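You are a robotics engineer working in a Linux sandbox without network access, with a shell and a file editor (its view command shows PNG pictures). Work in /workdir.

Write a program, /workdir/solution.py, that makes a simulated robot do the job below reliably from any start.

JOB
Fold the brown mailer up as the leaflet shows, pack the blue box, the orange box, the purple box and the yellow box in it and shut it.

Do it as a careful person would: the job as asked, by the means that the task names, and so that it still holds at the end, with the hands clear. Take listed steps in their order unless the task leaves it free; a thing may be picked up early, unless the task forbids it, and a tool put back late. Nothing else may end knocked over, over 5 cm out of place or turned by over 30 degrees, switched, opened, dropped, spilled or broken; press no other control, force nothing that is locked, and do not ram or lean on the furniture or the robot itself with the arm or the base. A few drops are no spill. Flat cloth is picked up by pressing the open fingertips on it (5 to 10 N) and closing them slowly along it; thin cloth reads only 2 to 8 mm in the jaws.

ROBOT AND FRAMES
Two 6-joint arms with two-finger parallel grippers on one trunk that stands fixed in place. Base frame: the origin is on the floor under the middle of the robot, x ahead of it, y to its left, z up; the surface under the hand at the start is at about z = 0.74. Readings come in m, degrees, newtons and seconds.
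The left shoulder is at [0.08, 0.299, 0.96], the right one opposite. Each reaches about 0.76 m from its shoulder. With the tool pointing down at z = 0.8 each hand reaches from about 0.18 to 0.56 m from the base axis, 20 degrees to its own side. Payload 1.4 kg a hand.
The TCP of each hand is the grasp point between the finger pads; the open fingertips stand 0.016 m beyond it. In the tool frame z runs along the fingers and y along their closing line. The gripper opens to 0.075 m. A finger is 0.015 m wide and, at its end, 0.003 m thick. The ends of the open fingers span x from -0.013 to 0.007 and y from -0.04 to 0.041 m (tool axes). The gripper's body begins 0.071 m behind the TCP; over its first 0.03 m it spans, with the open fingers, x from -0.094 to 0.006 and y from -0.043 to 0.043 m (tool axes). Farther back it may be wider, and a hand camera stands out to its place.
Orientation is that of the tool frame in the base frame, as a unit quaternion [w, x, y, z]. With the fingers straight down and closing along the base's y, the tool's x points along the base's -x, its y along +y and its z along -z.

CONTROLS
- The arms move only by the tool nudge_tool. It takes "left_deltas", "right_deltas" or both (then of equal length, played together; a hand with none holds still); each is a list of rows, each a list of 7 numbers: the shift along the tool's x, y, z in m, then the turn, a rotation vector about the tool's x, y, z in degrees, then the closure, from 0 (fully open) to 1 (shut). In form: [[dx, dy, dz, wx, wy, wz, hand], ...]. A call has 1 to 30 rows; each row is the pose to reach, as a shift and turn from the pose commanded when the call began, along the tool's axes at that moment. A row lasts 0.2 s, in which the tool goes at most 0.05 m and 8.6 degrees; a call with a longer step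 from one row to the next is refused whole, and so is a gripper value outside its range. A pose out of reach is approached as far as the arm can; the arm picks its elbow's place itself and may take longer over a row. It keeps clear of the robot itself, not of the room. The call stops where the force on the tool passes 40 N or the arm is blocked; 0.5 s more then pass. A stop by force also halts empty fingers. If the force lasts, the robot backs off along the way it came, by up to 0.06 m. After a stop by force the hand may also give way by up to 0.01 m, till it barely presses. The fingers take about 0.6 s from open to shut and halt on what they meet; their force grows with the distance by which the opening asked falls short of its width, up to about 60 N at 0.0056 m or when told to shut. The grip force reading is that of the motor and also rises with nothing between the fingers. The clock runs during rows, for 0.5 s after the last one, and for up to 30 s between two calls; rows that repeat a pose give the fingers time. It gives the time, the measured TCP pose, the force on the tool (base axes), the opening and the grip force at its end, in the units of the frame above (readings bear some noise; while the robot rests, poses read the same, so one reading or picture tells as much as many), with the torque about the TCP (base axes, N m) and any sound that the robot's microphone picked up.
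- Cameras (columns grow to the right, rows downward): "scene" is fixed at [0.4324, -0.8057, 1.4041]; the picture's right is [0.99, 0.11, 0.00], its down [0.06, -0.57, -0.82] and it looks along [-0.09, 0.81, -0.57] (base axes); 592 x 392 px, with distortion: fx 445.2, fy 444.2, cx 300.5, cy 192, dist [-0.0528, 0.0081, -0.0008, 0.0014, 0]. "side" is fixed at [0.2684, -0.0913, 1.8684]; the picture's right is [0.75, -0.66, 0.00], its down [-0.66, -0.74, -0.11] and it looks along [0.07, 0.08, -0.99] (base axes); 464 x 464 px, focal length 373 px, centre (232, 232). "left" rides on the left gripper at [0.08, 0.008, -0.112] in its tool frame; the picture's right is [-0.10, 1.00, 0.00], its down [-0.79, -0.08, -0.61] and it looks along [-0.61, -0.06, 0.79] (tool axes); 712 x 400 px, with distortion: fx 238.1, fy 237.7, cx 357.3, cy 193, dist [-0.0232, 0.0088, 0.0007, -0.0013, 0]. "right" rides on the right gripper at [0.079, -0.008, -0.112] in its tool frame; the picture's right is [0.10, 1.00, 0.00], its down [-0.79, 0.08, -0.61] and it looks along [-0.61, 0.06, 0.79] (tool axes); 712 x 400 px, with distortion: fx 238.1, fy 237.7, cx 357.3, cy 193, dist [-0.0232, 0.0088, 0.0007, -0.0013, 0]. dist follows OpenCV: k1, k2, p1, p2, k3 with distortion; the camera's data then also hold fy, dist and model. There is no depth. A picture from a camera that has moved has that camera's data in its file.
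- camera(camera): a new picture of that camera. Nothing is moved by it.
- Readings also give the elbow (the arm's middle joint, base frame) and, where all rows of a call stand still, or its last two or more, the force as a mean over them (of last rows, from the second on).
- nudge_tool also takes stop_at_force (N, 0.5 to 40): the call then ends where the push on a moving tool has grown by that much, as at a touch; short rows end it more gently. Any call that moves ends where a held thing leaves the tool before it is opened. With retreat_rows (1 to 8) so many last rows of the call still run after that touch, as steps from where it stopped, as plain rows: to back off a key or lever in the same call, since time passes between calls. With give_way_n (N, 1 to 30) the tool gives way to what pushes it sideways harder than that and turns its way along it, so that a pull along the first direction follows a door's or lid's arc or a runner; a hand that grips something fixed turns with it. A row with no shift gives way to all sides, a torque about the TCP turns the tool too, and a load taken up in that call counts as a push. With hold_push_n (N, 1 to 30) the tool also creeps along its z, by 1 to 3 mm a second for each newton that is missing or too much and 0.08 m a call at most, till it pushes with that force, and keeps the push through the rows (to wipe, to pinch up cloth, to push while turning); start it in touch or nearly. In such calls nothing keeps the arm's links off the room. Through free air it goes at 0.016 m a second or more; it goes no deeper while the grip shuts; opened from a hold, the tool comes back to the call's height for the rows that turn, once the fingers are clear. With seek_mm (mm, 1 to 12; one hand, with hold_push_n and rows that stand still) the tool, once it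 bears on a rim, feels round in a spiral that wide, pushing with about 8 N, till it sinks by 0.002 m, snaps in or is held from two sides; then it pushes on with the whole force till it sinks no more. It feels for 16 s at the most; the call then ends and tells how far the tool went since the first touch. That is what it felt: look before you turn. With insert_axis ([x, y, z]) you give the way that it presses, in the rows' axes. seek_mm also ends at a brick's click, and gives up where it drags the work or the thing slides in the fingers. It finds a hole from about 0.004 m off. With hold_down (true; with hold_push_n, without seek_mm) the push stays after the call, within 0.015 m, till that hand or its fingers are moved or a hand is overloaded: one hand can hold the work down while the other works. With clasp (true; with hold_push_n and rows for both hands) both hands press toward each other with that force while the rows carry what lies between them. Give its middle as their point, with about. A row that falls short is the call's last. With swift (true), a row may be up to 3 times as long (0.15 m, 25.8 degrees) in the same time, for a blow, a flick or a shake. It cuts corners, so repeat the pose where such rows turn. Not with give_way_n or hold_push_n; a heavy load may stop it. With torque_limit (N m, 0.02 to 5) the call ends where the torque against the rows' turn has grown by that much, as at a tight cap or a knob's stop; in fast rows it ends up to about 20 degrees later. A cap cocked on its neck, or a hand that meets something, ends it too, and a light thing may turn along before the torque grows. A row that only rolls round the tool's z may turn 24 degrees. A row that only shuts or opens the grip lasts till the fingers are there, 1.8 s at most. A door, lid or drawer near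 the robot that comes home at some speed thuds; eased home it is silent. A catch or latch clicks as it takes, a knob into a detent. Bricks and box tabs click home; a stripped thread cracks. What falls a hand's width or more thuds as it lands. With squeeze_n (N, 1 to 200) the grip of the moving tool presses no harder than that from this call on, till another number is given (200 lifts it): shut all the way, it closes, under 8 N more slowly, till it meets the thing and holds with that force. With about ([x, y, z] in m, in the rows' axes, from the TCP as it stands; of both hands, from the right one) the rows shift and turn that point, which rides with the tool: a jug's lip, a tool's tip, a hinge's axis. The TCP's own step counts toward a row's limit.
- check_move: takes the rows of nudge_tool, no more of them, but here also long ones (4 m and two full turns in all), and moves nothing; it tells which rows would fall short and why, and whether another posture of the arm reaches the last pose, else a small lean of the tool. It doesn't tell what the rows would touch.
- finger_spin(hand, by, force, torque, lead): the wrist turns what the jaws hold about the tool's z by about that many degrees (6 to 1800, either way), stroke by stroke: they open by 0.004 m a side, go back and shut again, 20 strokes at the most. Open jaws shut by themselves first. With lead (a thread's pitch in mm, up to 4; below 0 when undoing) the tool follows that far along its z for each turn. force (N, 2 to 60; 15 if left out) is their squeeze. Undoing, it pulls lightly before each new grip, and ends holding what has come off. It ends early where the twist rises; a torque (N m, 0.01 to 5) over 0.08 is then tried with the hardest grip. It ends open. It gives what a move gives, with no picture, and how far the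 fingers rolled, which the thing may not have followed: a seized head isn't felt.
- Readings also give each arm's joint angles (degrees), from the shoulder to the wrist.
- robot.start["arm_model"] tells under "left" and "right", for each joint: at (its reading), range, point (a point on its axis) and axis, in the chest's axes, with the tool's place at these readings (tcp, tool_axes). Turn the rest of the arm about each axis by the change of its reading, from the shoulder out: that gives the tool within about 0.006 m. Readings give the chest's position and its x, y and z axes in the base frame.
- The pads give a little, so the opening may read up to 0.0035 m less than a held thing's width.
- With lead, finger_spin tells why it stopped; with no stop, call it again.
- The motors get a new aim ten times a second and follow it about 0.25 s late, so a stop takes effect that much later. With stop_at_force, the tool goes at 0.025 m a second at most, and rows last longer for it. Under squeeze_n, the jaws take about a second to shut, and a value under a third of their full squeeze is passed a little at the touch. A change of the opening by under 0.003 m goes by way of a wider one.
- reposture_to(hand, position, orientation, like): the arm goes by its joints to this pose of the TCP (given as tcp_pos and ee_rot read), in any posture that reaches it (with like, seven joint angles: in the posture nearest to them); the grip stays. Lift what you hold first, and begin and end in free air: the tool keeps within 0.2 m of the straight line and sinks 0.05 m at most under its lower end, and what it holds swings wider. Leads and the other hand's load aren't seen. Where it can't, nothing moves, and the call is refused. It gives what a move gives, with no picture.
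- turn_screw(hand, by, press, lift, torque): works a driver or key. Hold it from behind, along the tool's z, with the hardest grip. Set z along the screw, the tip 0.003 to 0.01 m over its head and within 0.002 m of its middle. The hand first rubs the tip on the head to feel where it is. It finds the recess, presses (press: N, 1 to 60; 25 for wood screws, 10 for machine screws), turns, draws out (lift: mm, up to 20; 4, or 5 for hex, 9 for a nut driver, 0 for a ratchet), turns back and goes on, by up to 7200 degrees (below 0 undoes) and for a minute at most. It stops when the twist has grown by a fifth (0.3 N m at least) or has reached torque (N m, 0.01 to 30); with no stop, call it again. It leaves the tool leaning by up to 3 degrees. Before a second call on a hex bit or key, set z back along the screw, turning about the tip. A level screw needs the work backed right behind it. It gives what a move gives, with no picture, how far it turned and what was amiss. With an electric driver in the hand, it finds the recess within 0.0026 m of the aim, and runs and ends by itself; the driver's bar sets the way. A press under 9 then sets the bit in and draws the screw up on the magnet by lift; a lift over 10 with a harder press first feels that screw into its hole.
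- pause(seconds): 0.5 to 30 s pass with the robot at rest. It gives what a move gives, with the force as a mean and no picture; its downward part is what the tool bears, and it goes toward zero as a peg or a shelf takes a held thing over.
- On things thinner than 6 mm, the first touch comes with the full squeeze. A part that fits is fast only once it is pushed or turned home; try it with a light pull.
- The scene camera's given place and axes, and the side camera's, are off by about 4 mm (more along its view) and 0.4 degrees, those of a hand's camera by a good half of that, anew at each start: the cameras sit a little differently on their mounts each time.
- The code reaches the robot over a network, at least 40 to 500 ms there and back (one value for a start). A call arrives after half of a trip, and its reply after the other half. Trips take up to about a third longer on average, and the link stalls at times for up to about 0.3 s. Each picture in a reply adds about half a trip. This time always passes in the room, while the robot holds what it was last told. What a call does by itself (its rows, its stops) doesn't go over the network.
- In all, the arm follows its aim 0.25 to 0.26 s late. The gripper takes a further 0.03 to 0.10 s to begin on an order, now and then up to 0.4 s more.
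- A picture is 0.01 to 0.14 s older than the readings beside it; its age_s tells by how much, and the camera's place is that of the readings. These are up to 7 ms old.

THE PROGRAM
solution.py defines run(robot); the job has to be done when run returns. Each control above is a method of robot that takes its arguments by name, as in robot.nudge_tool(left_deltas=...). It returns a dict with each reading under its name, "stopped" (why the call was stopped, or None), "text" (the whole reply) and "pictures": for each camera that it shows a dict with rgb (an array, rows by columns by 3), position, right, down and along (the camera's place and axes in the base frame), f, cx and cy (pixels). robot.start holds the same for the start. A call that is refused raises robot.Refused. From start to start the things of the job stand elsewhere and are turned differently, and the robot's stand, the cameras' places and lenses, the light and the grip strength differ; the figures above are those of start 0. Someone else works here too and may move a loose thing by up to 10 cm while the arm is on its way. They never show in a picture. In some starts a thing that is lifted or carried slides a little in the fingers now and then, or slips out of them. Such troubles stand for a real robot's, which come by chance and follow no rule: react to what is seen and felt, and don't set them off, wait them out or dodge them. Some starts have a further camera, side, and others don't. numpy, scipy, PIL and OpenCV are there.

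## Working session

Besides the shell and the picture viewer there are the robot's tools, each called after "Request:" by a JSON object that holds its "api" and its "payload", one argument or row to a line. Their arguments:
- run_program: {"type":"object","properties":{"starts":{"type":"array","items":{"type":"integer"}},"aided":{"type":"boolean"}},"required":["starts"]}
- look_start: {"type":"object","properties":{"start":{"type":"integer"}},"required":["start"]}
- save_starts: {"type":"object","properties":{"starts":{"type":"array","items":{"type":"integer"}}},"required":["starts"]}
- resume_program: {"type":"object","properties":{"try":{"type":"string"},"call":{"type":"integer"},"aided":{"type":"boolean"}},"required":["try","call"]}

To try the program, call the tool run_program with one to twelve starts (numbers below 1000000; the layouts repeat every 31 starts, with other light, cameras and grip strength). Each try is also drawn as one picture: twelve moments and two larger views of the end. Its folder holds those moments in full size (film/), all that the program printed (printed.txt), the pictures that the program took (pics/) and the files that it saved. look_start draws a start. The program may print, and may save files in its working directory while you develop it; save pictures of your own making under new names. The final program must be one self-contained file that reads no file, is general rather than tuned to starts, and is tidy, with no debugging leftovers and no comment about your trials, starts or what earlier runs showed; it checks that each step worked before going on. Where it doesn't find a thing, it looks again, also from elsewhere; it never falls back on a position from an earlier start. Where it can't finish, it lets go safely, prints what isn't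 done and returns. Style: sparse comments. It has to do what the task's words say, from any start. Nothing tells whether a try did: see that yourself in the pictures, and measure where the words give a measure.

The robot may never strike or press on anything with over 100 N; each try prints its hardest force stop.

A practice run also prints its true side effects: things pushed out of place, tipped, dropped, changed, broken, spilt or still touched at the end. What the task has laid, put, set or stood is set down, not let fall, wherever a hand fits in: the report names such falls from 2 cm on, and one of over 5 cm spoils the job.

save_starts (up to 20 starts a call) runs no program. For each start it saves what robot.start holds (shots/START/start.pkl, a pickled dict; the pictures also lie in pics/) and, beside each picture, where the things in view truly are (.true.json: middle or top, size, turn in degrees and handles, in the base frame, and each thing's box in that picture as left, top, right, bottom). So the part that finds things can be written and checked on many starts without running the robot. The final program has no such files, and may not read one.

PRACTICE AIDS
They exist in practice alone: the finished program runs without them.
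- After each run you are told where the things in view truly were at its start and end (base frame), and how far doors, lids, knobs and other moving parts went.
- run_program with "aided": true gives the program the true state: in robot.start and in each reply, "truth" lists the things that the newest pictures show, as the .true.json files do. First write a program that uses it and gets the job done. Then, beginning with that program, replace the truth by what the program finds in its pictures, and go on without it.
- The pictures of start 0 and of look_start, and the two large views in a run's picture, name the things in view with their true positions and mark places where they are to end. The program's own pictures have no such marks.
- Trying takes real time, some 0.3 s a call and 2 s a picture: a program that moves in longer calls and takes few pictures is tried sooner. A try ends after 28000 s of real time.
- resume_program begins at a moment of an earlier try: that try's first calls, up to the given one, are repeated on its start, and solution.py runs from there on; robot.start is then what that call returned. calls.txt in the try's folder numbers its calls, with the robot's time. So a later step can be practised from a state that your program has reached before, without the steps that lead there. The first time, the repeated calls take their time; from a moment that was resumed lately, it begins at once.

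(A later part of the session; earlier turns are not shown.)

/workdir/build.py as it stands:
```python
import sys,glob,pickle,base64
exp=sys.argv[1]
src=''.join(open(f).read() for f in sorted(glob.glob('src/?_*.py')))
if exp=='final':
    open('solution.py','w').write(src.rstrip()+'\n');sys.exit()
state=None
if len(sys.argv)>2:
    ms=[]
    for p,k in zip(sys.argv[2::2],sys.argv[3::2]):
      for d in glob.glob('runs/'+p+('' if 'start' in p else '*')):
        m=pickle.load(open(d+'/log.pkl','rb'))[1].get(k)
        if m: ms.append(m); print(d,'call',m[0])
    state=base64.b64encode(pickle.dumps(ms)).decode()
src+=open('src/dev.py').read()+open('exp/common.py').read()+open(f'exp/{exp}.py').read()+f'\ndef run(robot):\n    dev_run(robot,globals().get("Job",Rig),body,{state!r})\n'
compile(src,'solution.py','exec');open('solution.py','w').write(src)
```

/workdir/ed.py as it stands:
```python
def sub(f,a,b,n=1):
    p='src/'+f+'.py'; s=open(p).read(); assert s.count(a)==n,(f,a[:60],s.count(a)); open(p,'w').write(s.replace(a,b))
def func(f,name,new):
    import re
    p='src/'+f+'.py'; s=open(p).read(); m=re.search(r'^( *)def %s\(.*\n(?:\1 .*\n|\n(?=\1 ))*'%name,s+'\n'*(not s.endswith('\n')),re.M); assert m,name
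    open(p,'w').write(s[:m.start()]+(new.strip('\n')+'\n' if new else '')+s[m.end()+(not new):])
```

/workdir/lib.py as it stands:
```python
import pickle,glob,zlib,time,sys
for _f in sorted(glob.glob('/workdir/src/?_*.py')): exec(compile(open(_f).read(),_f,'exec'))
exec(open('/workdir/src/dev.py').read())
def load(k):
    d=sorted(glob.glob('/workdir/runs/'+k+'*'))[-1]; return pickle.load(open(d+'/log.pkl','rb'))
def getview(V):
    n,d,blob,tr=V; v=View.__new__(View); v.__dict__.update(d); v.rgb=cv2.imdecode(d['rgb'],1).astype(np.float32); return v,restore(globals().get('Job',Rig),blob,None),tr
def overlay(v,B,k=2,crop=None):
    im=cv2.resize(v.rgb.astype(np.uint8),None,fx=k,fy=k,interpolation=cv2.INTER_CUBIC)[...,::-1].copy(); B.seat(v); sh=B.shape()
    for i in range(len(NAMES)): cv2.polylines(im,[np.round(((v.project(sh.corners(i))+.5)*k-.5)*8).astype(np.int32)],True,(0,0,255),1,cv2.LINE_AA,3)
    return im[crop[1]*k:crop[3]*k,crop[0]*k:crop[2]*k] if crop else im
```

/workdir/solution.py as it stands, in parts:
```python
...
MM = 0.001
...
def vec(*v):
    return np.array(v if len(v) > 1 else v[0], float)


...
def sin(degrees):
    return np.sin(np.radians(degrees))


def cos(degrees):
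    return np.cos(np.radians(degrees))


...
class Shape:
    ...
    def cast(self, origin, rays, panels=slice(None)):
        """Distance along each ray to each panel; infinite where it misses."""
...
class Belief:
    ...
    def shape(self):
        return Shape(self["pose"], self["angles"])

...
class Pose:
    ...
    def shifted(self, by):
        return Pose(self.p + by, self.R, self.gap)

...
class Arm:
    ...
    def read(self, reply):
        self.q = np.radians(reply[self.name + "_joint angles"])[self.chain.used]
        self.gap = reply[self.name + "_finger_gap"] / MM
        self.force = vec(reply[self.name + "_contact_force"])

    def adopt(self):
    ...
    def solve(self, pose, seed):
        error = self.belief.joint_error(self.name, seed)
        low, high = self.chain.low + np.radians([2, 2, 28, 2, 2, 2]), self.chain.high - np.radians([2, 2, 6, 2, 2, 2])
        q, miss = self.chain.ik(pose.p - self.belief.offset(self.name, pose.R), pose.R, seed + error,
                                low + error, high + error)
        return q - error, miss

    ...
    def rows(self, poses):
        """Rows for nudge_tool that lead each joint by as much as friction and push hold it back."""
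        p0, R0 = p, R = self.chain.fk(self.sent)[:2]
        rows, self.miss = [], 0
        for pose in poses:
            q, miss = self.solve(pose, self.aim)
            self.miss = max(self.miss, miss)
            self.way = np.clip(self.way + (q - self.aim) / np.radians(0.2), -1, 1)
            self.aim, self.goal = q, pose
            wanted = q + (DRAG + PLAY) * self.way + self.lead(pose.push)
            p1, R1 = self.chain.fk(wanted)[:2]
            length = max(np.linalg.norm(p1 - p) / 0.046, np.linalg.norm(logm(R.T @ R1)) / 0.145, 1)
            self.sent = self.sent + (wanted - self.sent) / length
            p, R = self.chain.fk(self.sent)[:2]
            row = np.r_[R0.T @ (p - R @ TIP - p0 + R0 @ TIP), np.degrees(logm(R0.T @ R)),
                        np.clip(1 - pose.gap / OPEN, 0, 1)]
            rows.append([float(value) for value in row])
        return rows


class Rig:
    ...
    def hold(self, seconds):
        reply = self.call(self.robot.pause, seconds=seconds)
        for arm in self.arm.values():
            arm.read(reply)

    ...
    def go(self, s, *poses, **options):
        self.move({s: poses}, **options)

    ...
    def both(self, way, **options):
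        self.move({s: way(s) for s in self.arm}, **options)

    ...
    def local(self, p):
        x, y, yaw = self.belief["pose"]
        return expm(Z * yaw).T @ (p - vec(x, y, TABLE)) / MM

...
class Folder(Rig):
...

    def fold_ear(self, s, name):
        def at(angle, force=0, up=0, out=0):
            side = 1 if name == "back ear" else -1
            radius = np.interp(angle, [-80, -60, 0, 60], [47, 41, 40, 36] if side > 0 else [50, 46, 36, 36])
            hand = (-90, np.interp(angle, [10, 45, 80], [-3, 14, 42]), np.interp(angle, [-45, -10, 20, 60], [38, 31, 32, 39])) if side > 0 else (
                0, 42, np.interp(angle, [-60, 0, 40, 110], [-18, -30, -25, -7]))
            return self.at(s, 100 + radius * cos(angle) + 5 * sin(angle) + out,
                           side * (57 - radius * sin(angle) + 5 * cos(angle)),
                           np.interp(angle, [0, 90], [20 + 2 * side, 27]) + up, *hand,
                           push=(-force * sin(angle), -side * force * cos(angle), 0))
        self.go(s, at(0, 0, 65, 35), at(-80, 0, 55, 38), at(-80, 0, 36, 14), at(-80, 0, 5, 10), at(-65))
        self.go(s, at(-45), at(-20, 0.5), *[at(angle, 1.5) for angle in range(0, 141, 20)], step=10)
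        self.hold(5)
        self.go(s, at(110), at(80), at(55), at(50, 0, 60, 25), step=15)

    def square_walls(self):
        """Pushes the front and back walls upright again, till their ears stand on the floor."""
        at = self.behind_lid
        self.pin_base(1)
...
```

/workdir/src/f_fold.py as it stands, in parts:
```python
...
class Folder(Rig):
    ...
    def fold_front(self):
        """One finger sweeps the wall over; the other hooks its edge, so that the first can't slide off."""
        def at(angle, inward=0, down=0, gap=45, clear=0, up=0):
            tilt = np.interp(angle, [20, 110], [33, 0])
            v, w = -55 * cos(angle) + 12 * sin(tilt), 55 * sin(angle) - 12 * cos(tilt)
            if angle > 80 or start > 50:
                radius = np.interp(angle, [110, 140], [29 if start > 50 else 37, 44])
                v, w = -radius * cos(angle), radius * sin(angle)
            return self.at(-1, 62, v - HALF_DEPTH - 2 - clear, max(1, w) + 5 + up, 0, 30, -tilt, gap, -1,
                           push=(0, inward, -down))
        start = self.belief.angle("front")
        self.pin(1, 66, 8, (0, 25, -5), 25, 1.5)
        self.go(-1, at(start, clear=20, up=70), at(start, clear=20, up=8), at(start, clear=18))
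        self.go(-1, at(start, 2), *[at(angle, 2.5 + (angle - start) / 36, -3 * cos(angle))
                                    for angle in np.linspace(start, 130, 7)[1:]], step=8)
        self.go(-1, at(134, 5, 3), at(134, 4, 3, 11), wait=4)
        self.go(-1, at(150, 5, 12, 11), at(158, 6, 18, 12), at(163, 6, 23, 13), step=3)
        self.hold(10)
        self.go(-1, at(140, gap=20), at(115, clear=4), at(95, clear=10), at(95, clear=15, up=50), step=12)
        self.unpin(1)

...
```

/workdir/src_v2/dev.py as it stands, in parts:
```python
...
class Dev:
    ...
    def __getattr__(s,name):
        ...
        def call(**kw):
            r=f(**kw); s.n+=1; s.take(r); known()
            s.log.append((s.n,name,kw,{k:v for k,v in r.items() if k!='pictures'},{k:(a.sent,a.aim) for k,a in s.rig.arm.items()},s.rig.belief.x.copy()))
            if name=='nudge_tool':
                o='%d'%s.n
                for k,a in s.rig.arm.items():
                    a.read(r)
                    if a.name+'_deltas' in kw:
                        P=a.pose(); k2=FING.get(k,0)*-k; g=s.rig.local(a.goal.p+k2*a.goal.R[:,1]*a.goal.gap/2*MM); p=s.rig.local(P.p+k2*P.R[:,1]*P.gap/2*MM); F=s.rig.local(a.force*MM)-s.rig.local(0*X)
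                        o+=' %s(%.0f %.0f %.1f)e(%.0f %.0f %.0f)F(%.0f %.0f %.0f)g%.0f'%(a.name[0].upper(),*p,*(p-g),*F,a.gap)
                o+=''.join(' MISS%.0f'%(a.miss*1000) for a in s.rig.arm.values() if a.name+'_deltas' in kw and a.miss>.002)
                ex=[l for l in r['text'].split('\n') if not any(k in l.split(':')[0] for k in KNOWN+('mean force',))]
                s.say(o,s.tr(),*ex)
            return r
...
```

```bash
cd /workdir && python3 - <<'EOF'
from ed import *
sub('f_fold','2.5 + (angle - start) / 36','3 + (angle - start) / 43')
sub('f_fold','[29 if start > 50','[31 if start > 50')
EOF
cat src/c_model.py src/d_vision.py
```

```text
# ---------------------------------------------------------------- mailer model
# The mailer's frame, in mm: x to its right, y toward its lid, z up from the table.

CARD = 3.0
HALF_DEPTH, HALF_WIDTH, HEIGHT, LID = 56.5, 103.2, 55.0, 109.8


def mirrored(half):
    return half + [(-u, v) for u, v in half[::-1]]


def cut_panels():
    """name: (parent, point of its crease, axis of its crease, outline when flat)"""
    panels = {
        "base": (None, (0, 56.5), -X, mirrored([(103.2, -56.5), (103.2, 56.5)])),
        "front": ("base", (0, -56.5), -X, mirrored(
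            [(4, -101), (9, -105), (11, -111.5), (101, -111.5), (101, -56.5)])),
        "back": ("base", (0, 56.5), X, mirrored([(101, 56.5), (101, 111.5)])),
        "lid": ("back", (0, 111.5), X, mirrored([(93, 111.5), (93, 221.3)])),
        "flap": ("lid", (0, 221.3), X, mirrored(
            [(87.5, 221.3), (87.5, 250), (86, 257.5), (82, 263.6), (76, 267.7), (68.5, 269.2)])),
    }
    ear = [(100, 59.3), (149, 59.3), (152, 62.3), (152, 93.7), (127.5, 107.6), (100, 109.3)]
    for s in (-1, 1):
        for name, parent, u, outline in (
                ("front ear", "front", 100, [(u, -v) for u, v in ear[::-1]]),
                ("back ear", "back", 100, ear),
                ("outer", "base", 103.2, [(103.2, -57.5), (158.3, -57.5), (158.3, 57.5), (103.2, 57.5)]),
                ("top", ("outer", s), 158.3, [(158.3, -53.3), (165.2, -53.3), (165.2, 53.3), (158.3, 53.3)]),
                ("inner", ("top", s), 165.2, [(165.2, -53.3), (218, -50.2), (218, 50.2), (165.2, 53.3)]),
                ("wing", "lid", 91.8, [(91.8, 114), (103, 117), (113, 124), (122, 134), (130, 146),
                                       (138, 160), (138, 197.5), (91.8, 214)])):
            panels[name, s] = (parent, (s * u, 0), -s * Y, [(s * u, v) for u, v in outline][::s])
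    return panels


PANELS = cut_panels()
NAMES = list(PANELS)
INDEX = {name: i for i, name in enumerate(NAMES)}
PARENT = [INDEX.get(panel[0], -1) for panel in PANELS.values()]
PIVOT = vec([(*panel[1], CARD / 2) for panel in PANELS.values()]) * MM
AXIS = vec([panel[2] for panel in PANELS.values()])
OUTLINE = [vec(panel[3]) for panel in PANELS.values()]


def carried_by():
    carried = np.eye(len(NAMES), dtype=bool)
    for i in range(1, len(NAMES)):
        carried[i] |= carried[PARENT[i]]
    return carried


def panel_masks():
    masks = np.zeros((len(NAMES), 600, 600), np.uint8)
    for mask, outline in zip(masks, OUTLINE):
        cv2.fillPoly(mask, [np.round((outline + 300) * 8).astype(np.int32)], 1, shift=3)
    return masks.astype(bool)


def edge_points(step=4):
    owner, points, outward = [], [], []
    for i, outline in enumerate(OUTLINE):
        for a, b in zip(outline, np.roll(outline, -1, 0)):
            count = int(np.linalg.norm(b - a) / step)
            for p in [a + (b - a) * (k + 0.5) / count for k in range(count)]:
                if not (abs(p[0]) > 217 and 16 < abs(p[1]) < 43):
                    owner.append(i)
                    points.append((*p, CARD / 2))
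                    outward.append(unit([b[1] - a[1], a[0] - b[0], 0]))
    return np.array(owner), vec(points) * MM, vec(outward)


CARRIED = carried_by()
MASKS = panel_masks()
EDGE_OWNER, EDGE_POINT, EDGE_OUT = edge_points()
EDGE_CUT = ~MASKS.any(0)[tuple((EDGE_POINT / MM + 1.3 * EDGE_OUT + 300.5).astype(int).T[1::-1])]


class Shape:
    """The panels' places for a pose (x, y, yaw) and crease angles in radians."""

    def __init__(self, pose, angles):
        self.R, self.t = np.empty((len(NAMES), 3, 3)), np.empty((len(NAMES), 3))
        for i, parent in enumerate(PARENT):
            R, t = (self.R[parent], self.t[parent]) if i else (expm(Z * pose[2]), vec(pose[0], pose[1], TABLE))
            self.R[i] = R @ expm(AXIS[i] * angles[i])
            self.t[i] = t + (R - self.R[i]) @ PIVOT[i]

    def place(self, owner, points):
        return self.direct(owner, points) + self.t[owner]

    def direct(self, owner, directions):
        return np.einsum("...ij,...j->...i", self.R[owner], directions)

    def corners(self, i):
        return self.place(i, np.c_[OUTLINE[i], np.full(len(OUTLINE[i]), CARD / 2)] * MM)

    def cast(self, origin, rays, panels=slice(None)):
        """Distance along each ray to each panel; infinite where it misses."""
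        o = np.einsum("kji,kj->ki", self.R[panels], origin - self.t[panels])[:, None]
        d = rays @ self.R[panels]
        reach = (CARD / 2 * MM - o[..., 2]) / (d[..., 2] + 1e-12)
        uv = np.clip((o[..., :2] + reach[..., None] * d[..., :2]) / MM + 300.5, 0, 599).astype(int)
        hit = MASKS[np.arange(len(NAMES))[panels, None], uv[..., 1], uv[..., 0]]
        return np.where(hit & (reach > 0), reach, np.inf)


# ---------------------------------------------------------------- seeing

HANDS = ("left", "right")
CAMERAS = HANDS + ("scene", "side")
CARD_COLOUR = vec(1.2, 1.02, 0.78)


class View:
    """A picture and where its camera really stood."""

    def __init__(self, name, picture, q=None, slack=None):
        self.name, self.q, self.slack = name, q, slack
        self.rgb = np.array(picture["rgb"], np.float32)
        self.told_at = vec(picture["position"])
        axes = vec([picture[k] for k in ("right", "down", "along")]).T
        self.told_R = Rotation.from_matrix(axes).as_matrix()
        self.at, self.R = self.told_at, self.told_R
        self.focal = vec(picture["f"], picture.get("fy", picture["f"]))
        self.centre = vec(picture["cx"], picture["cy"]) - 0.5
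        self.dist = vec(picture.get("dist", np.zeros(5)))

    def project(self, points):
        c = (points - self.at) @ self.R
        x, y = np.moveaxis(c[..., :2] / np.maximum(c[..., 2:], 0.01), -1, 0)
        k1, k2, p1, p2, k3 = self.dist
        r = np.minimum(x * x + y * y, 4)
        gain = 1 + r * (k1 + r * (k2 + r * k3))
        return np.stack([x * gain + 2 * p1 * x * y + p2 * (r + 2 * x * x),
                         y * gain + 2 * p2 * x * y + p1 * (r + 2 * y * y)], -1) * self.focal + self.centre

    def shows(self, points, margin=4):
        px = self.project(points)
        size = vec(self.rgb.shape[1::-1])
        return ((points - self.at) @ self.R[:, 2] > 0.02) & ((px > margin) & (px < size - 1 - margin)).all(-1)

    def colours(self, px):
        px = np.clip(px, -9, 2000).astype(np.float32)
        return cv2.remap(self.rgb, px[..., 0], px[..., 1], cv2.INTER_LINEAR)

    def rays(self, px):
        flat = cv2.undistortPoints(((px - self.centre) / self.focal).reshape(-1, 1, 2), np.eye(3), self.dist)[:, 0]
        return unit(np.c_[flat, np.ones(len(flat))]) @ self.R.T

    def at_height(self, px, z):
        ray = self.rays(px)[0]
        return self.at + ray * (z - self.at[2]) / min(ray[2], -1e-3)

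    def hsv(self):
        return np.moveaxis(cv2.cvtColor(cv2.GaussianBlur(self.rgb, (0, 0), 0.7) / 255, cv2.COLOR_RGB2HSV), -1, 0)

    def silhouette(self, shape, panels=range(len(NAMES))):
        mask = np.zeros(self.rgb.shape[:2], np.uint8)
        for i in panels:
            cv2.fillPoly(mask, [np.round(self.project(shape.corners(i))).astype(np.int32)], 1)
        return mask


def warmth(rgb):
    """Above zero on card, well below on the green table, about zero on grey."""
    r, g, b = np.moveaxis(rgb, -1, 0)
    return (r - 0.6 * g - 0.4 * b) / (r + g + 20)


def verdict(w, card=0.04):
    """1 for a warmth that means card, -1 for the table, else 0."""
    return 1.0 * (w > card) - (w < -0.17)


class Belief:
    """Gaussian estimate of the mailer's pose and creases and of the errors of arms and cameras."""

    def __init__(self, chains):
        self.chains, self.part = chains, {}
        sigma = []
        blocks = [("pose", [0.02, 0.02, 0.1]), ("angles", [1e-4] * len(NAMES))]
        for name in CAMERAS:
            blocks.append(((name, "bloom"), [0.5]))
            if name in HANDS:
                blocks += [((name, "zero"), np.radians([0.8, 0.8, 0.8, 2, 2, 3])),
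                           ((name, "jitter"), np.radians([0.12, 0.08, 0.08, 0.15, 0.15, 0.15])),
                           ((name, "sag"), 0.5 * SAG + 1e-7),
                           ((name, "base"), [0.002] * 3), ((name, "tool"), [0.0015] * 3),
                           ((name, "mount"), [0.0025, 0.0015, 0.003] + [0.004] * 3)]
            else:
                blocks.append(((name, "mount"), [0.005] * 3 + [0.007] * 3))
        for key, values in blocks:
            self.part[key] = np.arange(len(sigma), len(sigma) + len(values))
            sigma += list(values)
        self.prior = vec(sigma)
        self.x, self.P = np.zeros(len(sigma)), np.diag(self.prior ** 2)

    def __getitem__(self, key):
        return self.x[self.part[key]]

    def reset(self, index, value, sigma):
        self.x[index] = value
        self.P[index, :] = 0
        self.P[:, index] = 0
        self.P[index, index] = np.square(sigma)

    def expect(self, name, degrees, spread):
        self.reset(self.part["angles"][INDEX[name]], np.radians(degrees), np.radians(spread))

    def loosen(self, mm, degrees):
        index = self.part["pose"]
        self.P[index, index] += np.square([mm * MM, mm * MM, np.radians(degrees)])

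    def angle(self, name):
        return np.degrees(self["angles"][INDEX[name]])

    def shape(self):
        return Shape(self["pose"], self["angles"])

    def joint_error(self, hand, q):
        return self[hand, "zero"] + (SAG + self[hand, "sag"]) * self.chains[hand].load(q)

    def offset(self, hand, R):
        return self[hand, "base"] + R @ self[hand, "tool"]

    def correct(self, residual, sigma):
        """Kalman update that draws a function of the estimate toward zero."""
        x, error, J = self.x, residual(), []
        for step in np.eye(len(x)) * 1e-6:
            self.x = x + step
            J.append((residual() - error) / 1e-6)
        J = vec(J).T
        S = J @ self.P @ J.T + np.diag(np.square(sigma))
        gain = self.P @ J.T @ np.linalg.inv(S) * (error @ np.linalg.solve(S, error) < 25)
        self.x, self.P = x - gain @ error, self.P - gain @ S @ gain.T

    def see_fingers(self, views, gaps):
        """Calibrates a hand's camera by where its pictures show the open fingertips."""
        view = views[0]
        chain = self.chains[view.name]

        def tips(gap):
            self.seat(view)
            p, R = chain.fk(self.true_joints(view))[:2]
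            return view.project(vec([(7, k * (gap / 2 + 1.6), 0) for k in (-1, 1)]) * MM @ R.T + p
                                + self.offset(view.name, R)) + [0, 2.2]
        seen = tips(OPEN) + np.median([find_tips(v, tips(gap)) - tips(gap) for v, gap in zip(views, gaps)], 0)
        self.correct(lambda: (tips(OPEN) - seen).ravel(), [0.35, 1.2] * 2)

    def true_joints(self, view):
        return view.q + self.joint_error(view.name, view.q) - PLAY * view.slack + self[view.name, "jitter"]

    def seat(self, view):
        """Puts the view's camera in its estimated place; gives the twists that each unknown adds."""
        mount = self[view.name, "mount"]
        spin, slide = np.zeros((2, len(self.x), 3))
        R = np.eye(3)
        if view.name in HANDS:
            chain = self.chains[view.name]
            p0, R0 = chain.fk(view.q)[:2]
            p, R, axes, points = chain.fk(self.true_joints(view))
            view.at = p + self.offset(view.name, R) + R @ (R0.T @ (view.told_at - p0) + mount[:3])
            slide[self.part[view.name, "base"]], slide[self.part[view.name, "tool"]] = np.eye(3), R.T
            view.R = R @ expm(mount[3:]) @ R0.T @ view.told_R
            for key, gain in (((view.name, "jitter"), 1), ((view.name, "zero"), 1),
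                              ((view.name, "sag"), chain.load(view.q)[:, None])):
                spin[self.part[key]], slide[self.part[key]] = gain * axes, gain * cross(points, axes)
        else:
            view.at, view.R = view.told_at + mount[:3], expm(mount[3:]) @ view.told_R
        index = self.part[view.name, "mount"]
        slide[index[:3]], spin[index[3:]], slide[index[3:]] = R.T, R.T, cross(view.at, R.T)
        return spin, slide

    def contours(self, view, shape):
        """Points of the panels' edges that stand against the background."""
        owner = EDGE_OWNER
        points, outward = shape.place(owner, EDGE_POINT), shape.direct(owner, EDGE_OUT)
        normal = shape.R[owner][:, :, 2]
        across = unit(cross(cross(normal, outward), points - view.at))
        across *= np.sign((across * outward).sum(1))[:, None]
        reach = np.linalg.norm(points - view.at, axis=1)
        seen = shape.cast(view.at, unit(points - view.at)).min(0) > reach - 0.004
        points = points + normal * (CARD / 2 * MM * np.sign((normal * across).sum(1)))[:, None]
        beside = points + across * (0.001 + 3 * reach / view.focal[0])[:, None]
        free = np.isinf(shape.cast(view.at, unit(beside - view.at)).min(0))
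        keep = seen & free & view.shows(points)
        return owner[keep], points[keep], across[keep]

    def linearise(self, view):
        spin, slide = self.seat(view)
        shape = self.shape()
        owner, points, across = self.contours(view, shape)
        px = view.project(points)
        flow = np.stack([view.project(points + 1e-4 * axis) - px for axis in (X, Y, Z)], -1) / 1e-4
        along = unit(np.einsum("nij,nj->ni", flow, cross(across, points - view.at)))
        normal = along[:, ::-1] * [1, -1]
        gradient = np.einsum("ni,nij->nj", normal, flow)
        flip = np.sign((gradient * across).sum(1))[:, None]
        normal, gradient = normal * flip, gradient * flip
        moment = cross(points, gradient)
        J = -(moment @ spin.T + gradient @ slide.T)
        J[:, self.part["pose"]] = np.c_[gradient[:, :2], cross(points - shape.t[0], gradient)[:, 2]]
        every = np.arange(len(NAMES))
        axes, pivots = shape.direct(every, AXIS), shape.place(every, PIVOT)
        J[:, self.part["angles"]] = (moment @ axes.T + gradient @ cross(pivots, axes).T) * CARRIED[owner]
        J[:, self.part[view.name, "bloom"]] = 1
        return px + normal * self[view.name, "bloom"], normal, J

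    def measure(self, view, root, shrink):
        px, normal, J = self.linearise(view)
        K = J @ root
        window = np.clip(3 * shrink * np.linalg.norm(K, axis=1), 2.5, 40)
        return (K, window, *find_edges(view, px, normal, window)) if len(px) else None

    def absorb(self, views):
        """Fits the estimate to pictures of one moment; gives the share of the visible outline that agrees."""
        for hand in HANDS:
            self.reset(self.part[hand, "jitter"], 0, self.prior[self.part[hand, "jitter"]])
        x0, root = self.x.copy(), np.linalg.cholesky(self.P)
        z = np.zeros(len(x0))
        for shrink in (1, 0.7, 0.45, 0.25, 0.12, 0.05, 0, 0):
            parts = [part for part in (self.measure(view, root, shrink) for view in views) if part]
            if not parts:
                self.x = x0
                return 0
            K, window, offset, found, visible = map(np.concatenate, zip(*parts))
            target, scale = offset + K @ z, 0.25 * window
            for _ in range(4):
                weight = found / (1 + ((target - K @ z) / scale) ** 2) / (1 + scale) ** 2
                H = np.eye(len(z)) + K.T @ (K * weight[:, None])
                z = np.linalg.solve(H, K.T @ (weight * target))
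            self.x = x0 + root @ z
        self.P = root @ np.linalg.solve(H, root.T)
        self.P = (self.P + self.P.T) / 2
        for view in views:
            self.seat(view)
        return (found & visible & (abs(target - K @ z) < 1.2)).sum() / (visible.sum() + 20)


def find_edges(view, px, normal, window):
    """Offsets along the normals to where card gives way to the table."""
    half = np.ceil(window.max()) + 4
    s = np.arange(-half, half + 0.1, 0.5)
    w = warmth(view.colours(px[:, None] + normal[:, None] * s[:, None]))
    inside, outside, s = w[:, :-12], w[:, 12:], s[6:-6]
    drop = (w[:, 4:-8] - w[:, 8:-4]) * (inside > 0.03) * (verdict(outside) < 0)
    score = drop * np.exp(-0.7 * (s / window[:, None]) ** 2) * (abs(s) <= window[:, None])
    best, rows = score.argmax(1), np.arange(len(px))
    near = w[rows[:, None], best[:, None] + np.arange(13)]
    share = np.clip((near - near[:, -1:]) / (near[:, :1] - near[:, -1:] + 1e-9), 0, 1)
    visible = verdict(inside[:, len(s) // 2]) * verdict(outside[:, len(s) // 2], 0.085) != 0
    return s[best] + 0.5 * share.sum(1) - 3.25, score.max(1) > 0.03, visible


class Silhouette:
    """Rays that met card or table, for finding a pose or a crease's angle without a good guess."""

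    def __init__(self, views, belief):
        self.belief, self.views, self.bundles = belief, views, []
        for view in views:
            step = 5 if view.name in HANDS else 3
            px = np.stack(np.meshgrid(*[np.arange(2, size, step) for size in view.rgb.shape[1::-1]]), -1)
            w, rays = warmth(view.colours(px)).ravel(), view.rays(px)
            ground = view.at + rays * (TABLE - view.at[2]) / np.minimum(rays[:, 2:], -0.01)
            vote = np.minimum(verdict(w), ground[:, 0] > 0.2)
            near = np.linalg.norm(cross(belief.shape().t[0] - view.at, rays), axis=1) < 0.3
            self.bundles.append((view.at, rays[near & (vote != 0)], vote[near & (vote != 0)]))

    def score(self, pose, angles, bundles=None, panels=slice(None)):
        shape = Shape(pose, angles)
        return sum(np.isfinite(shape.cast(at, rays, panels)).any(0) @ vote for at, rays, vote in bundles or self.bundles)

    def relocate(self):
        pose, angles = self.belief["pose"], self.belief["angles"]
        sparse = [(at, rays[::5], vote[::5]) for at, rays, vote in self.bundles]
        for size in (1, -0.4):
            simplex = np.r_[[pose], pose + size * np.diag([0.05, 0.05, 0.3])]
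            pose = minimize(lambda x: -self.score(x, angles, sparse), pose, method="Nelder-Mead",
                            options=dict(initial_simplex=simplex, maxfev=80)).x
        self.belief.reset(self.belief.part["pose"], pose, [0.008, 0.008, 0.06])

    def gauge(self, name, unknown=()):
        """Takes the angle that fits the pictures best; among equals, the one nearest to the expected."""
        i, pose, angles, shape = INDEX[name], self.belief["pose"], self.belief["angles"], self.belief.shape()
        moving, free = CARRIED[:, i] & [other not in unknown for other in NAMES], []
        for at, rays, vote in self.bundles:
            keep = np.isinf(shape.cast(at, rays, ~CARRIED[:, i])).all(0)
            free.append((at, rays[keep], vote[keep]))
        expected = self.belief.angle(name)

        def merit(degrees):
            angles[i] = np.radians(degrees)
            edges = sum(contrast(view, Shape(pose, angles), moving) for view in self.views)
            return self.score(pose, angles, free, moving) + 8 * edges - 0.4 * abs(degrees - expected)
        self.belief.expect(name, max(np.arange(expected % 3 - 60, 125, 3), key=merit), 3)


def contrast(view, shape, panels):
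    """How clearly the picture shows the cut edges of these panels, also against other card."""
    chosen = panels[EDGE_OWNER] & EDGE_CUT
    points = shape.place(EDGE_OWNER[chosen], EDGE_POINT[chosen])
    along = shape.direct(EDGE_OWNER[chosen], cross(EDGE_OUT[chosen], Z))
    reach = np.linalg.norm(points - view.at, axis=1)
    seen = view.shows(points) & (shape.cast(view.at, unit(points - view.at)).min(0) > reach - 0.004)
    px = view.project(points)
    normal = unit(view.project(points + MM * along) - px)[:, ::-1] * [1, -1]
    rgb = view.colours(px[:, None] + normal[:, None] * np.arange(-2.5, 3)[:, None])
    w = warmth(rgb)
    step = np.minimum(np.ptp(np.log(rgb[..., 0] + 10), axis=1), 0.4) * (w.max(1) > 0.05)
    return (step - 0.15) @ (seen & verdict(w[:, [0, -1]]).all(1))


def find_tips(view, guesses):
    """The topmost dark points near the guessed pixels."""
    tips, steps = [], np.arange(-14, 14.1, 0.25)
    for guess in guesses:
        px = np.stack(np.meshgrid(steps, steps), -1) + guess
        light = view.colours(px).max(-1)
        dark = light <= (np.percentile(light, 4) + np.median(light)) / 2
        _, labels, stats, _ = cv2.connectedComponentsWithStats(np.uint8(dark))
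        finger = px[labels == 1 + stats[1:, 4].argmax()]
        top = finger[:, 1].min()
        tips.append((finger[finger[:, 1] < top + 3, 0].mean(), top))
    return vec(tips)


def locate_blank(views):
    """Rough pose of the flat blank, by matching its outline to the table seen from above."""
    cell = 0.006
    x, y = np.meshgrid(np.arange(-0.15, 1.0, cell), np.arange(-0.7, 0.7, cell))
    ground = np.stack([x, y, np.full_like(x, TABLE)], -1)
    evidence = np.zeros(x.shape, np.float32)
    for view in views:
        w = warmth(view.colours(view.project(ground))) * view.shows(ground)
        evidence += (w > 0.04) * 1.0 - (w < -0.04)
    best = (-np.inf, None)
    for yaw in range(0, 360, 4):
        blank = np.zeros((105, 105), np.uint8)
        for outline in OUTLINE:
            corners = outline @ turn(Z, yaw)[:2, :2].T * MM / cell + 52
            cv2.fillPoly(blank, [np.round(corners * 8).astype(np.int32)], 1, shift=3)
        ring = cv2.dilate(blank, np.ones((9, 9))) - blank
        template = (blank / blank.sum() - ring / ring.sum()).astype(np.float32)
        _, score, _, (i, j) = cv2.minMaxLoc(cv2.matchTemplate(evidence, template, cv2.TM_CCORR))
        if score > best[0]:
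            best = (score, vec(x[j + 52, i + 52], y[j + 52, i + 52], np.radians(wrap(yaw))))
    return best[1]


def find_leaflet(views):
    """Points on the table that the white leaflet hides from the robot."""
    x, y = np.meshgrid(np.arange(0.52, 0.85, 0.004), np.arange(-0.4, 0.4, 0.004))
    ground = np.stack([x, y, np.full_like(x, TABLE)], -1)
    votes = np.zeros(x.shape)
    for view in views:
        rgb = view.colours(view.project(ground))
        dim, bright = rgb.min(-1), rgb.max(-1)
        votes += view.shows(ground) * (1.0 * (dim > np.maximum(0.8 * bright, 125)) - (dim < 0.75 * bright - 5))
    return ground[cv2.morphologyEx(np.uint8(votes > 1), cv2.MORPH_OPEN, np.ones((3, 3))) > 0]


# name: size in mm, range of hue, least saturation
BOXES = {"orange": ((62, 28, 28), (10, 42), 0.33), "purple": ((62, 28, 28), (245, 325), 0.17),
         "blue": ((96, 35, 35), (197, 240), 0.33), "yellow": ((58, 22, 22), (42, 68), 0.45)}
CUBE = vec([(i, j, k) for i in (-1, 1) for j in (-1, 1) for k in (-1, 1)]) / 2


class Paint:
    """Where a picture shows one box's colour and where it shows the table."""

    def __init__(self, view, name, ignored=None):
        size, (low, high), least = BOXES[name]
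        hue, saturation, value = view.hsv()
        self.view, self.corners = view, CUBE * size * MM
        self.mask = (low < hue) & (hue < high) & (saturation > least) & (saturation * value > 0.09)
        if ignored is not None:
            self.mask &= cv2.dilate(view.silhouette(ignored), np.ones((5, 5))) == 0
        table = (110 < hue) & (hue < 186) & (saturation > 0.2)
        self.sums = [np.pad(np.cumsum(mask, 1), ((1, 1), (1, 0))).astype(float) for mask in (self.mask, table)]

    def areas(self, centre, R, margin=0.0):
        """Pixels of colour, of table and of anything inside the outline of a box that lies so."""
        corners = (self.corners + margin * np.sign(self.corners)) @ R.T + centre
        hull = cv2.convexHull(self.view.project(corners).astype(np.float32))[:, 0]
        sides = np.roll(hull, -1, 0) - hull
        px = hull[:, None] + sides[:, None] * np.arange(0.025, 1, 0.05)[:, None]
        counts = [map_coordinates(sums, [px[..., 1] + 1, px[..., 0] + 0.5], order=1, mode="nearest").mean(1)
                  @ sides[:, 1] for sums in self.sums]
        return vec(*counts, cv2.contourArea(hull))

    def blobs(self, z):
        _, _, stats, middles = cv2.connectedComponentsWithStats(
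            cv2.morphologyEx(np.uint8(self.mask), cv2.MORPH_CLOSE, np.ones((5, 5))))
        return [self.view.at_height(middle, z) for middle, area in zip(middles[1:], stats[1:, 4]) if area > 25]


def fit_box(paints, lie, start, steps):
    """The parameters of lie(), which gives a centre and axes, that cover most colour and least table."""
    def loss(x):
        return sum(paint.areas(*lie(x)) @ (-1, 1, 0.1) for paint in paints)
    return minimize(loss, start, method="Nelder-Mead",
                    options=dict(initial_simplex=np.r_[[start], start + np.diag(steps)], maxfev=140)).x


def find_box(name, views, mailer):
    """A box's x, y and yaw on the table, or None."""
    paints = [Paint(view, name, mailer if name in ("orange", "yellow") else None) for view in views]
    z = TABLE + BOXES[name][0][2] / 2 * MM

    def lie(x):
        return vec(x[0], x[1], z), turn(Z, x[2])

    def merit(x):
        merits = []
        for paint in paints:
            if paint.view.shows(lie(x)[0]):
                inner = paint.areas(*lie(x))
                ring = paint.areas(*lie(x), 0.012) - inner
                inner, ring = inner / inner[2], ring / ring[2]
                merits.append((inner[0] - inner[1] - 2 * ring[0]) * min(1, 1.6 * ring[1]))
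        return sum(merits)

    spots = [vec(p[0], p[1], 0) for paint in paints for p in paint.blobs(z) if 0.1 < p[0] < 0.85 and abs(p[1]) < 0.7]
    starts = [max((spot + yaw * Z for yaw in range(0, 180, 30)), key=merit) for spot in spots]
    fits = [fit_box(paints, lie, start, (0.008, 0.008, 15)) for start in sorted(starts, key=merit)[-4:]]
    best = max(fits, key=merit, default=None)
    return best if fits and merit(best) > 0.3 else None



def pixels_inside(view, name, mailer):
    """How much of a box's colour shows in the mailer. A warm colour must be more vivid than the card."""
    _, (low, high), least = BOXES[name]
    hue, saturation, value = view.hsv()[:, view.silhouette(mailer, range(3)) > 0]
    if high < 90:
        least = np.median(saturation[hue < 90]) + 0.17
    return ((low < hue) & (hue < high) & (saturation > least) & (value > 0.3)).sum()
```

```bash
cd /workdir && python3 - <<'EOF'
from ed import *
sub('e_rig','''        rows, self.miss = [], 0
        for pose in poses:
            q, miss = self.solve(pose, self.aim)
            self.miss = max(self.miss, miss)
''','''        rows = []
        for pose in poses:
            q = self.solve(pose, self.aim)[0]
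''')
sub('d_vision','else None\n\n\n\ndef pixels','else None\n\n\ndef pixels')
open('src/dev.py','a').write('\nArm.miss=0\n')
s=open('build.py').read()
s=s.replace("src=''.join(open(f).read() for f in sorted(glob.glob('src/?_*.py')))","src=''.join(open(f).read().strip()+'\\n\\n\\n' for f in sorted(glob.glob('src/?_*.py')))")
open('build.py','w').write(s)
EOF
python3 build.py final; awk 'length>120{print NR": "$0}' solution.py; python3 -m pyflakes solution.py; python3 -m pycodestyle --max-line-length=120 solution.py | head; wc solution.py
python3 - <<'EOF'
import ast,re
s=open('/workdir/solution.py').read()
t=ast.parse(s)
for n in ast.walk(t):
    if isinstance(n,(ast.FunctionDef,ast.ClassDef)) and len(re.findall(r'\b'+n.name+r'\b',s))<2: print('unused',n.name)
for n in t.body:
    if isinstance(n,ast.Assign):
        for m in ast.walk(n.targets[0]):
            if isinstance(m,ast.Name) and len(re.findall(r'\b'+m.id+r'\b',s))<2: print('unused',m.id)
for a in set(re.findall(r'self\.(\w+)',s)):
    if len(re.findall(r'\b'+a+r'\b',s))<2 or (len(re.findall(r'\.'+a+r'\b',s))<2 and 'def '+a not in s): print('attr',a)
EOF
```

```text
491:         return sum(np.isfinite(shape.cast(at, rays, panels)).any(0) @ vote for at, rays, vote in bundles or self.bundles)
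971:         self.go(s, *[at(*point) for point in ((196, 12, 2, 3, 62), (187, 19, 2, 3, 60), (177, 26, 3, 3), (166, 29, 4, 2),
1095:             hand = (-90, np.interp(angle, [10, 45, 80], [-3, 14, 42]), np.interp(angle, [-45, -10, 20, 60], [38, 31, 32, 39])) if side > 0 else (
1185:         self.go(s, at(122, 39, 60, 1, -1), at(110, 28, 60, 2, -1.2), at(96, 23, 60, 2.5, -0.5), at(78, 26, 60, 2.2, 0.7),
1260:         self.track(s, at(-43, 88, 22, 2.6, 2), at(-45, 78, 30, 2.2, 3), at(-47, 71, 30, 2, 3.5), at(-49, 65, 30, 1.8, 4),
1527:         self.both(lambda s: [reached[s], reached[s].shifted(away[s] + 0.008 * Z), reached[s].shifted(away[s] + 0.05 * Z)],
1722:             self.insist({("front ear", s): (86, 70), ("back ear", s): (86, 70), "front": (84, None), "back": (85, None)},
 1823 10877 87695 solution.py
unused __getitem__
attr force
python3.13: No module named pyflakes
python3.13: No module named pycodestyle
```

```bash
cd /workdir && python3 - <<'EOF'
from ed import *
sub('e_rig','''        self.force = vec(reply[self.name + "_contact_force"])\n''','')
s=open('src/dev.py').read().replace("s.rig.local(a.force*MM)","s.rig.local(vec(r[a.name+'_contact_force'])*MM)"); open('src/dev.py','w').write(s)
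sub('d_vision','''        return sum(np.isfinite(shape.cast(at, rays, panels)).any(0) @ vote for at, rays, vote in bundles or self.bundles)''','''        return sum(np.isfinite(shape.cast(at, rays, panels)).any(0) @ vote
                   for at, rays, vote in bundles or self.bundles)''')
sub('f_fold','''        self.go(s, *[at(*point) for point in ((196, 12, 2, 3, 62), (187, 19, 2, 3, 60), (177, 26, 3, 3), (166, 29, 4, 2),
                                              (155, 28, 4.5, 1))], step=6)''','''        self.go(s, at(196, 12, 2, 3, 62), at(187, 19, 2, 3, 60), at(177, 26, 3, 3), at(166, 29, 4, 2),
                at(155, 28, 4.5, 1), step=6)''')
func('f_fold','fold_ear','''
    def fold_ear(self, s, name):
        def at(angle, force=0, up=0, out=0):
            ramp = partial(np.interp, angle)
            if name == "back ear":
                side, radius = 1, ramp([-80, -60, 0, 60], [47, 41, 40, 36])
                hand = -90, ramp([10, 45, 80], [-3, 14, 42]), ramp([-45, -10, 20, 60], [38, 31, 32, 39])
            else:
                side, radius = -1, ramp([-80, -60, 0], [50, 46, 36])
                hand = 0, 42, ramp([-60, 0, 40, 110], [-18, -30, -25, -7])
            return self.at(s, 100 + radius * cos(angle) + 5 * sin(angle) + out,
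                           side * (57 - radius * sin(angle) + 5 * cos(angle)), ramp([0, 90], [20 + 2 * side, 27]) + up,
                           *hand, push=(-force * sin(angle), -side * force * cos(angle), 0))
        self.go(s, at(0, 0, 65, 35), at(-80, 0, 55, 38), at(-80, 0, 36, 14), at(-80, 0, 5, 10), at(-65))
        self.go(s, at(-45), at(-20, 0.5), *[at(angle, 1.5) for angle in range(0, 141, 20)], step=10)
        self.hold(5)
        self.go(s, at(110), at(80), at(55), at(50, 0, 60, 25), step=15)
''')
sub('f_fold','''at(96, 23, 60, 2.5, -0.5), at(78, 26, 60, 2.2, 0.7),
                at(66''','''at(96, 23, 60, 2.5, -0.5),
                at(78, 26, 60, 2.2, 0.7), at(66''')
sub('f_fold','''at(-47, 71, 30, 2, 3.5), at(-49, 65, 30, 1.8, 4),
                   at(-53''','''at(-47, 71, 30, 2, 3.5),
                   at(-49, 65, 30, 1.8, 4), at(-53''')
sub('g_carry','''        self.both(lambda s: [reached[s], reached[s].shifted(away[s] + 0.008 * Z), reached[s].shifted(away[s] + 0.05 * Z)],
                  step=10)''','''        self.both(lambda s: [reached[s], *[reached[s].shifted(away[s] + up * Z) for up in (0.008, 0.05)]], step=10)''')
sub('z_job','''"front": (84, None), "back": (85, None)},
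                        self.tuck_ears, s)''','''"front": (84, None),
                         "back": (85, None)}, self.tuck_ears, s)''')
EOF
python3 build.py final; awk 'length>120{print NR": "$0}' solution.py; grep -n '\.force\b' src/*.py exp/common.py lib.py dry.py; python3 dry.py d1 .39 0 -90 | grep -v 'LEAD\|chest [23]' | tail -30; python3 build.py j3
```

```text
== mark roll_sides
202 twist_wing:289 arms 46 [-54. -22. 189.][-12. -28. 172.]
205 crimp_wing:297 Lh:lw 11
206 crimp_wing:299 Lh:lw 10
207 crimp_wing:300 Lh:lw 11
222 crimp_wing:297 Rh:rw 11
223 crimp_wing:299 Rh:rw 10
224 crimp_wing:300 Rh:rw 11
235 fold_flap:332 Lh:lw 1 Lh:T 1 Lh:L 1
236 fold_flap:334 Lh:lw 2 Lh:L 1 Lh:T 0
== mark fold_lid
269 lower_in:204 Ra:T 5
270 lower_in:204 Ra:T 1
271 lower_in:209 Ra:T 2
272 release:98 Ra:T 2
273 lower_in:211 Ra:T 2
303 lower_in:204 Ra:T 12
304 lower_in:204 Ra:T 9
305 lower_in:209 Ra:T 11
306 release:98 Ra:T 12
307 lower_in:211 Ra:T 8
== mark pack
316 lower_lid:355 Lh:T 7
325 tuck_flap:372 Lh:T 4
326 press_lid:376 Lh:T 1
327 seat_lid:382 Lh:T 8
328 seat_lid:383 Lh:T 1
329 seat_lid:385 Lh:T 1
== mark shut
333 calls
```

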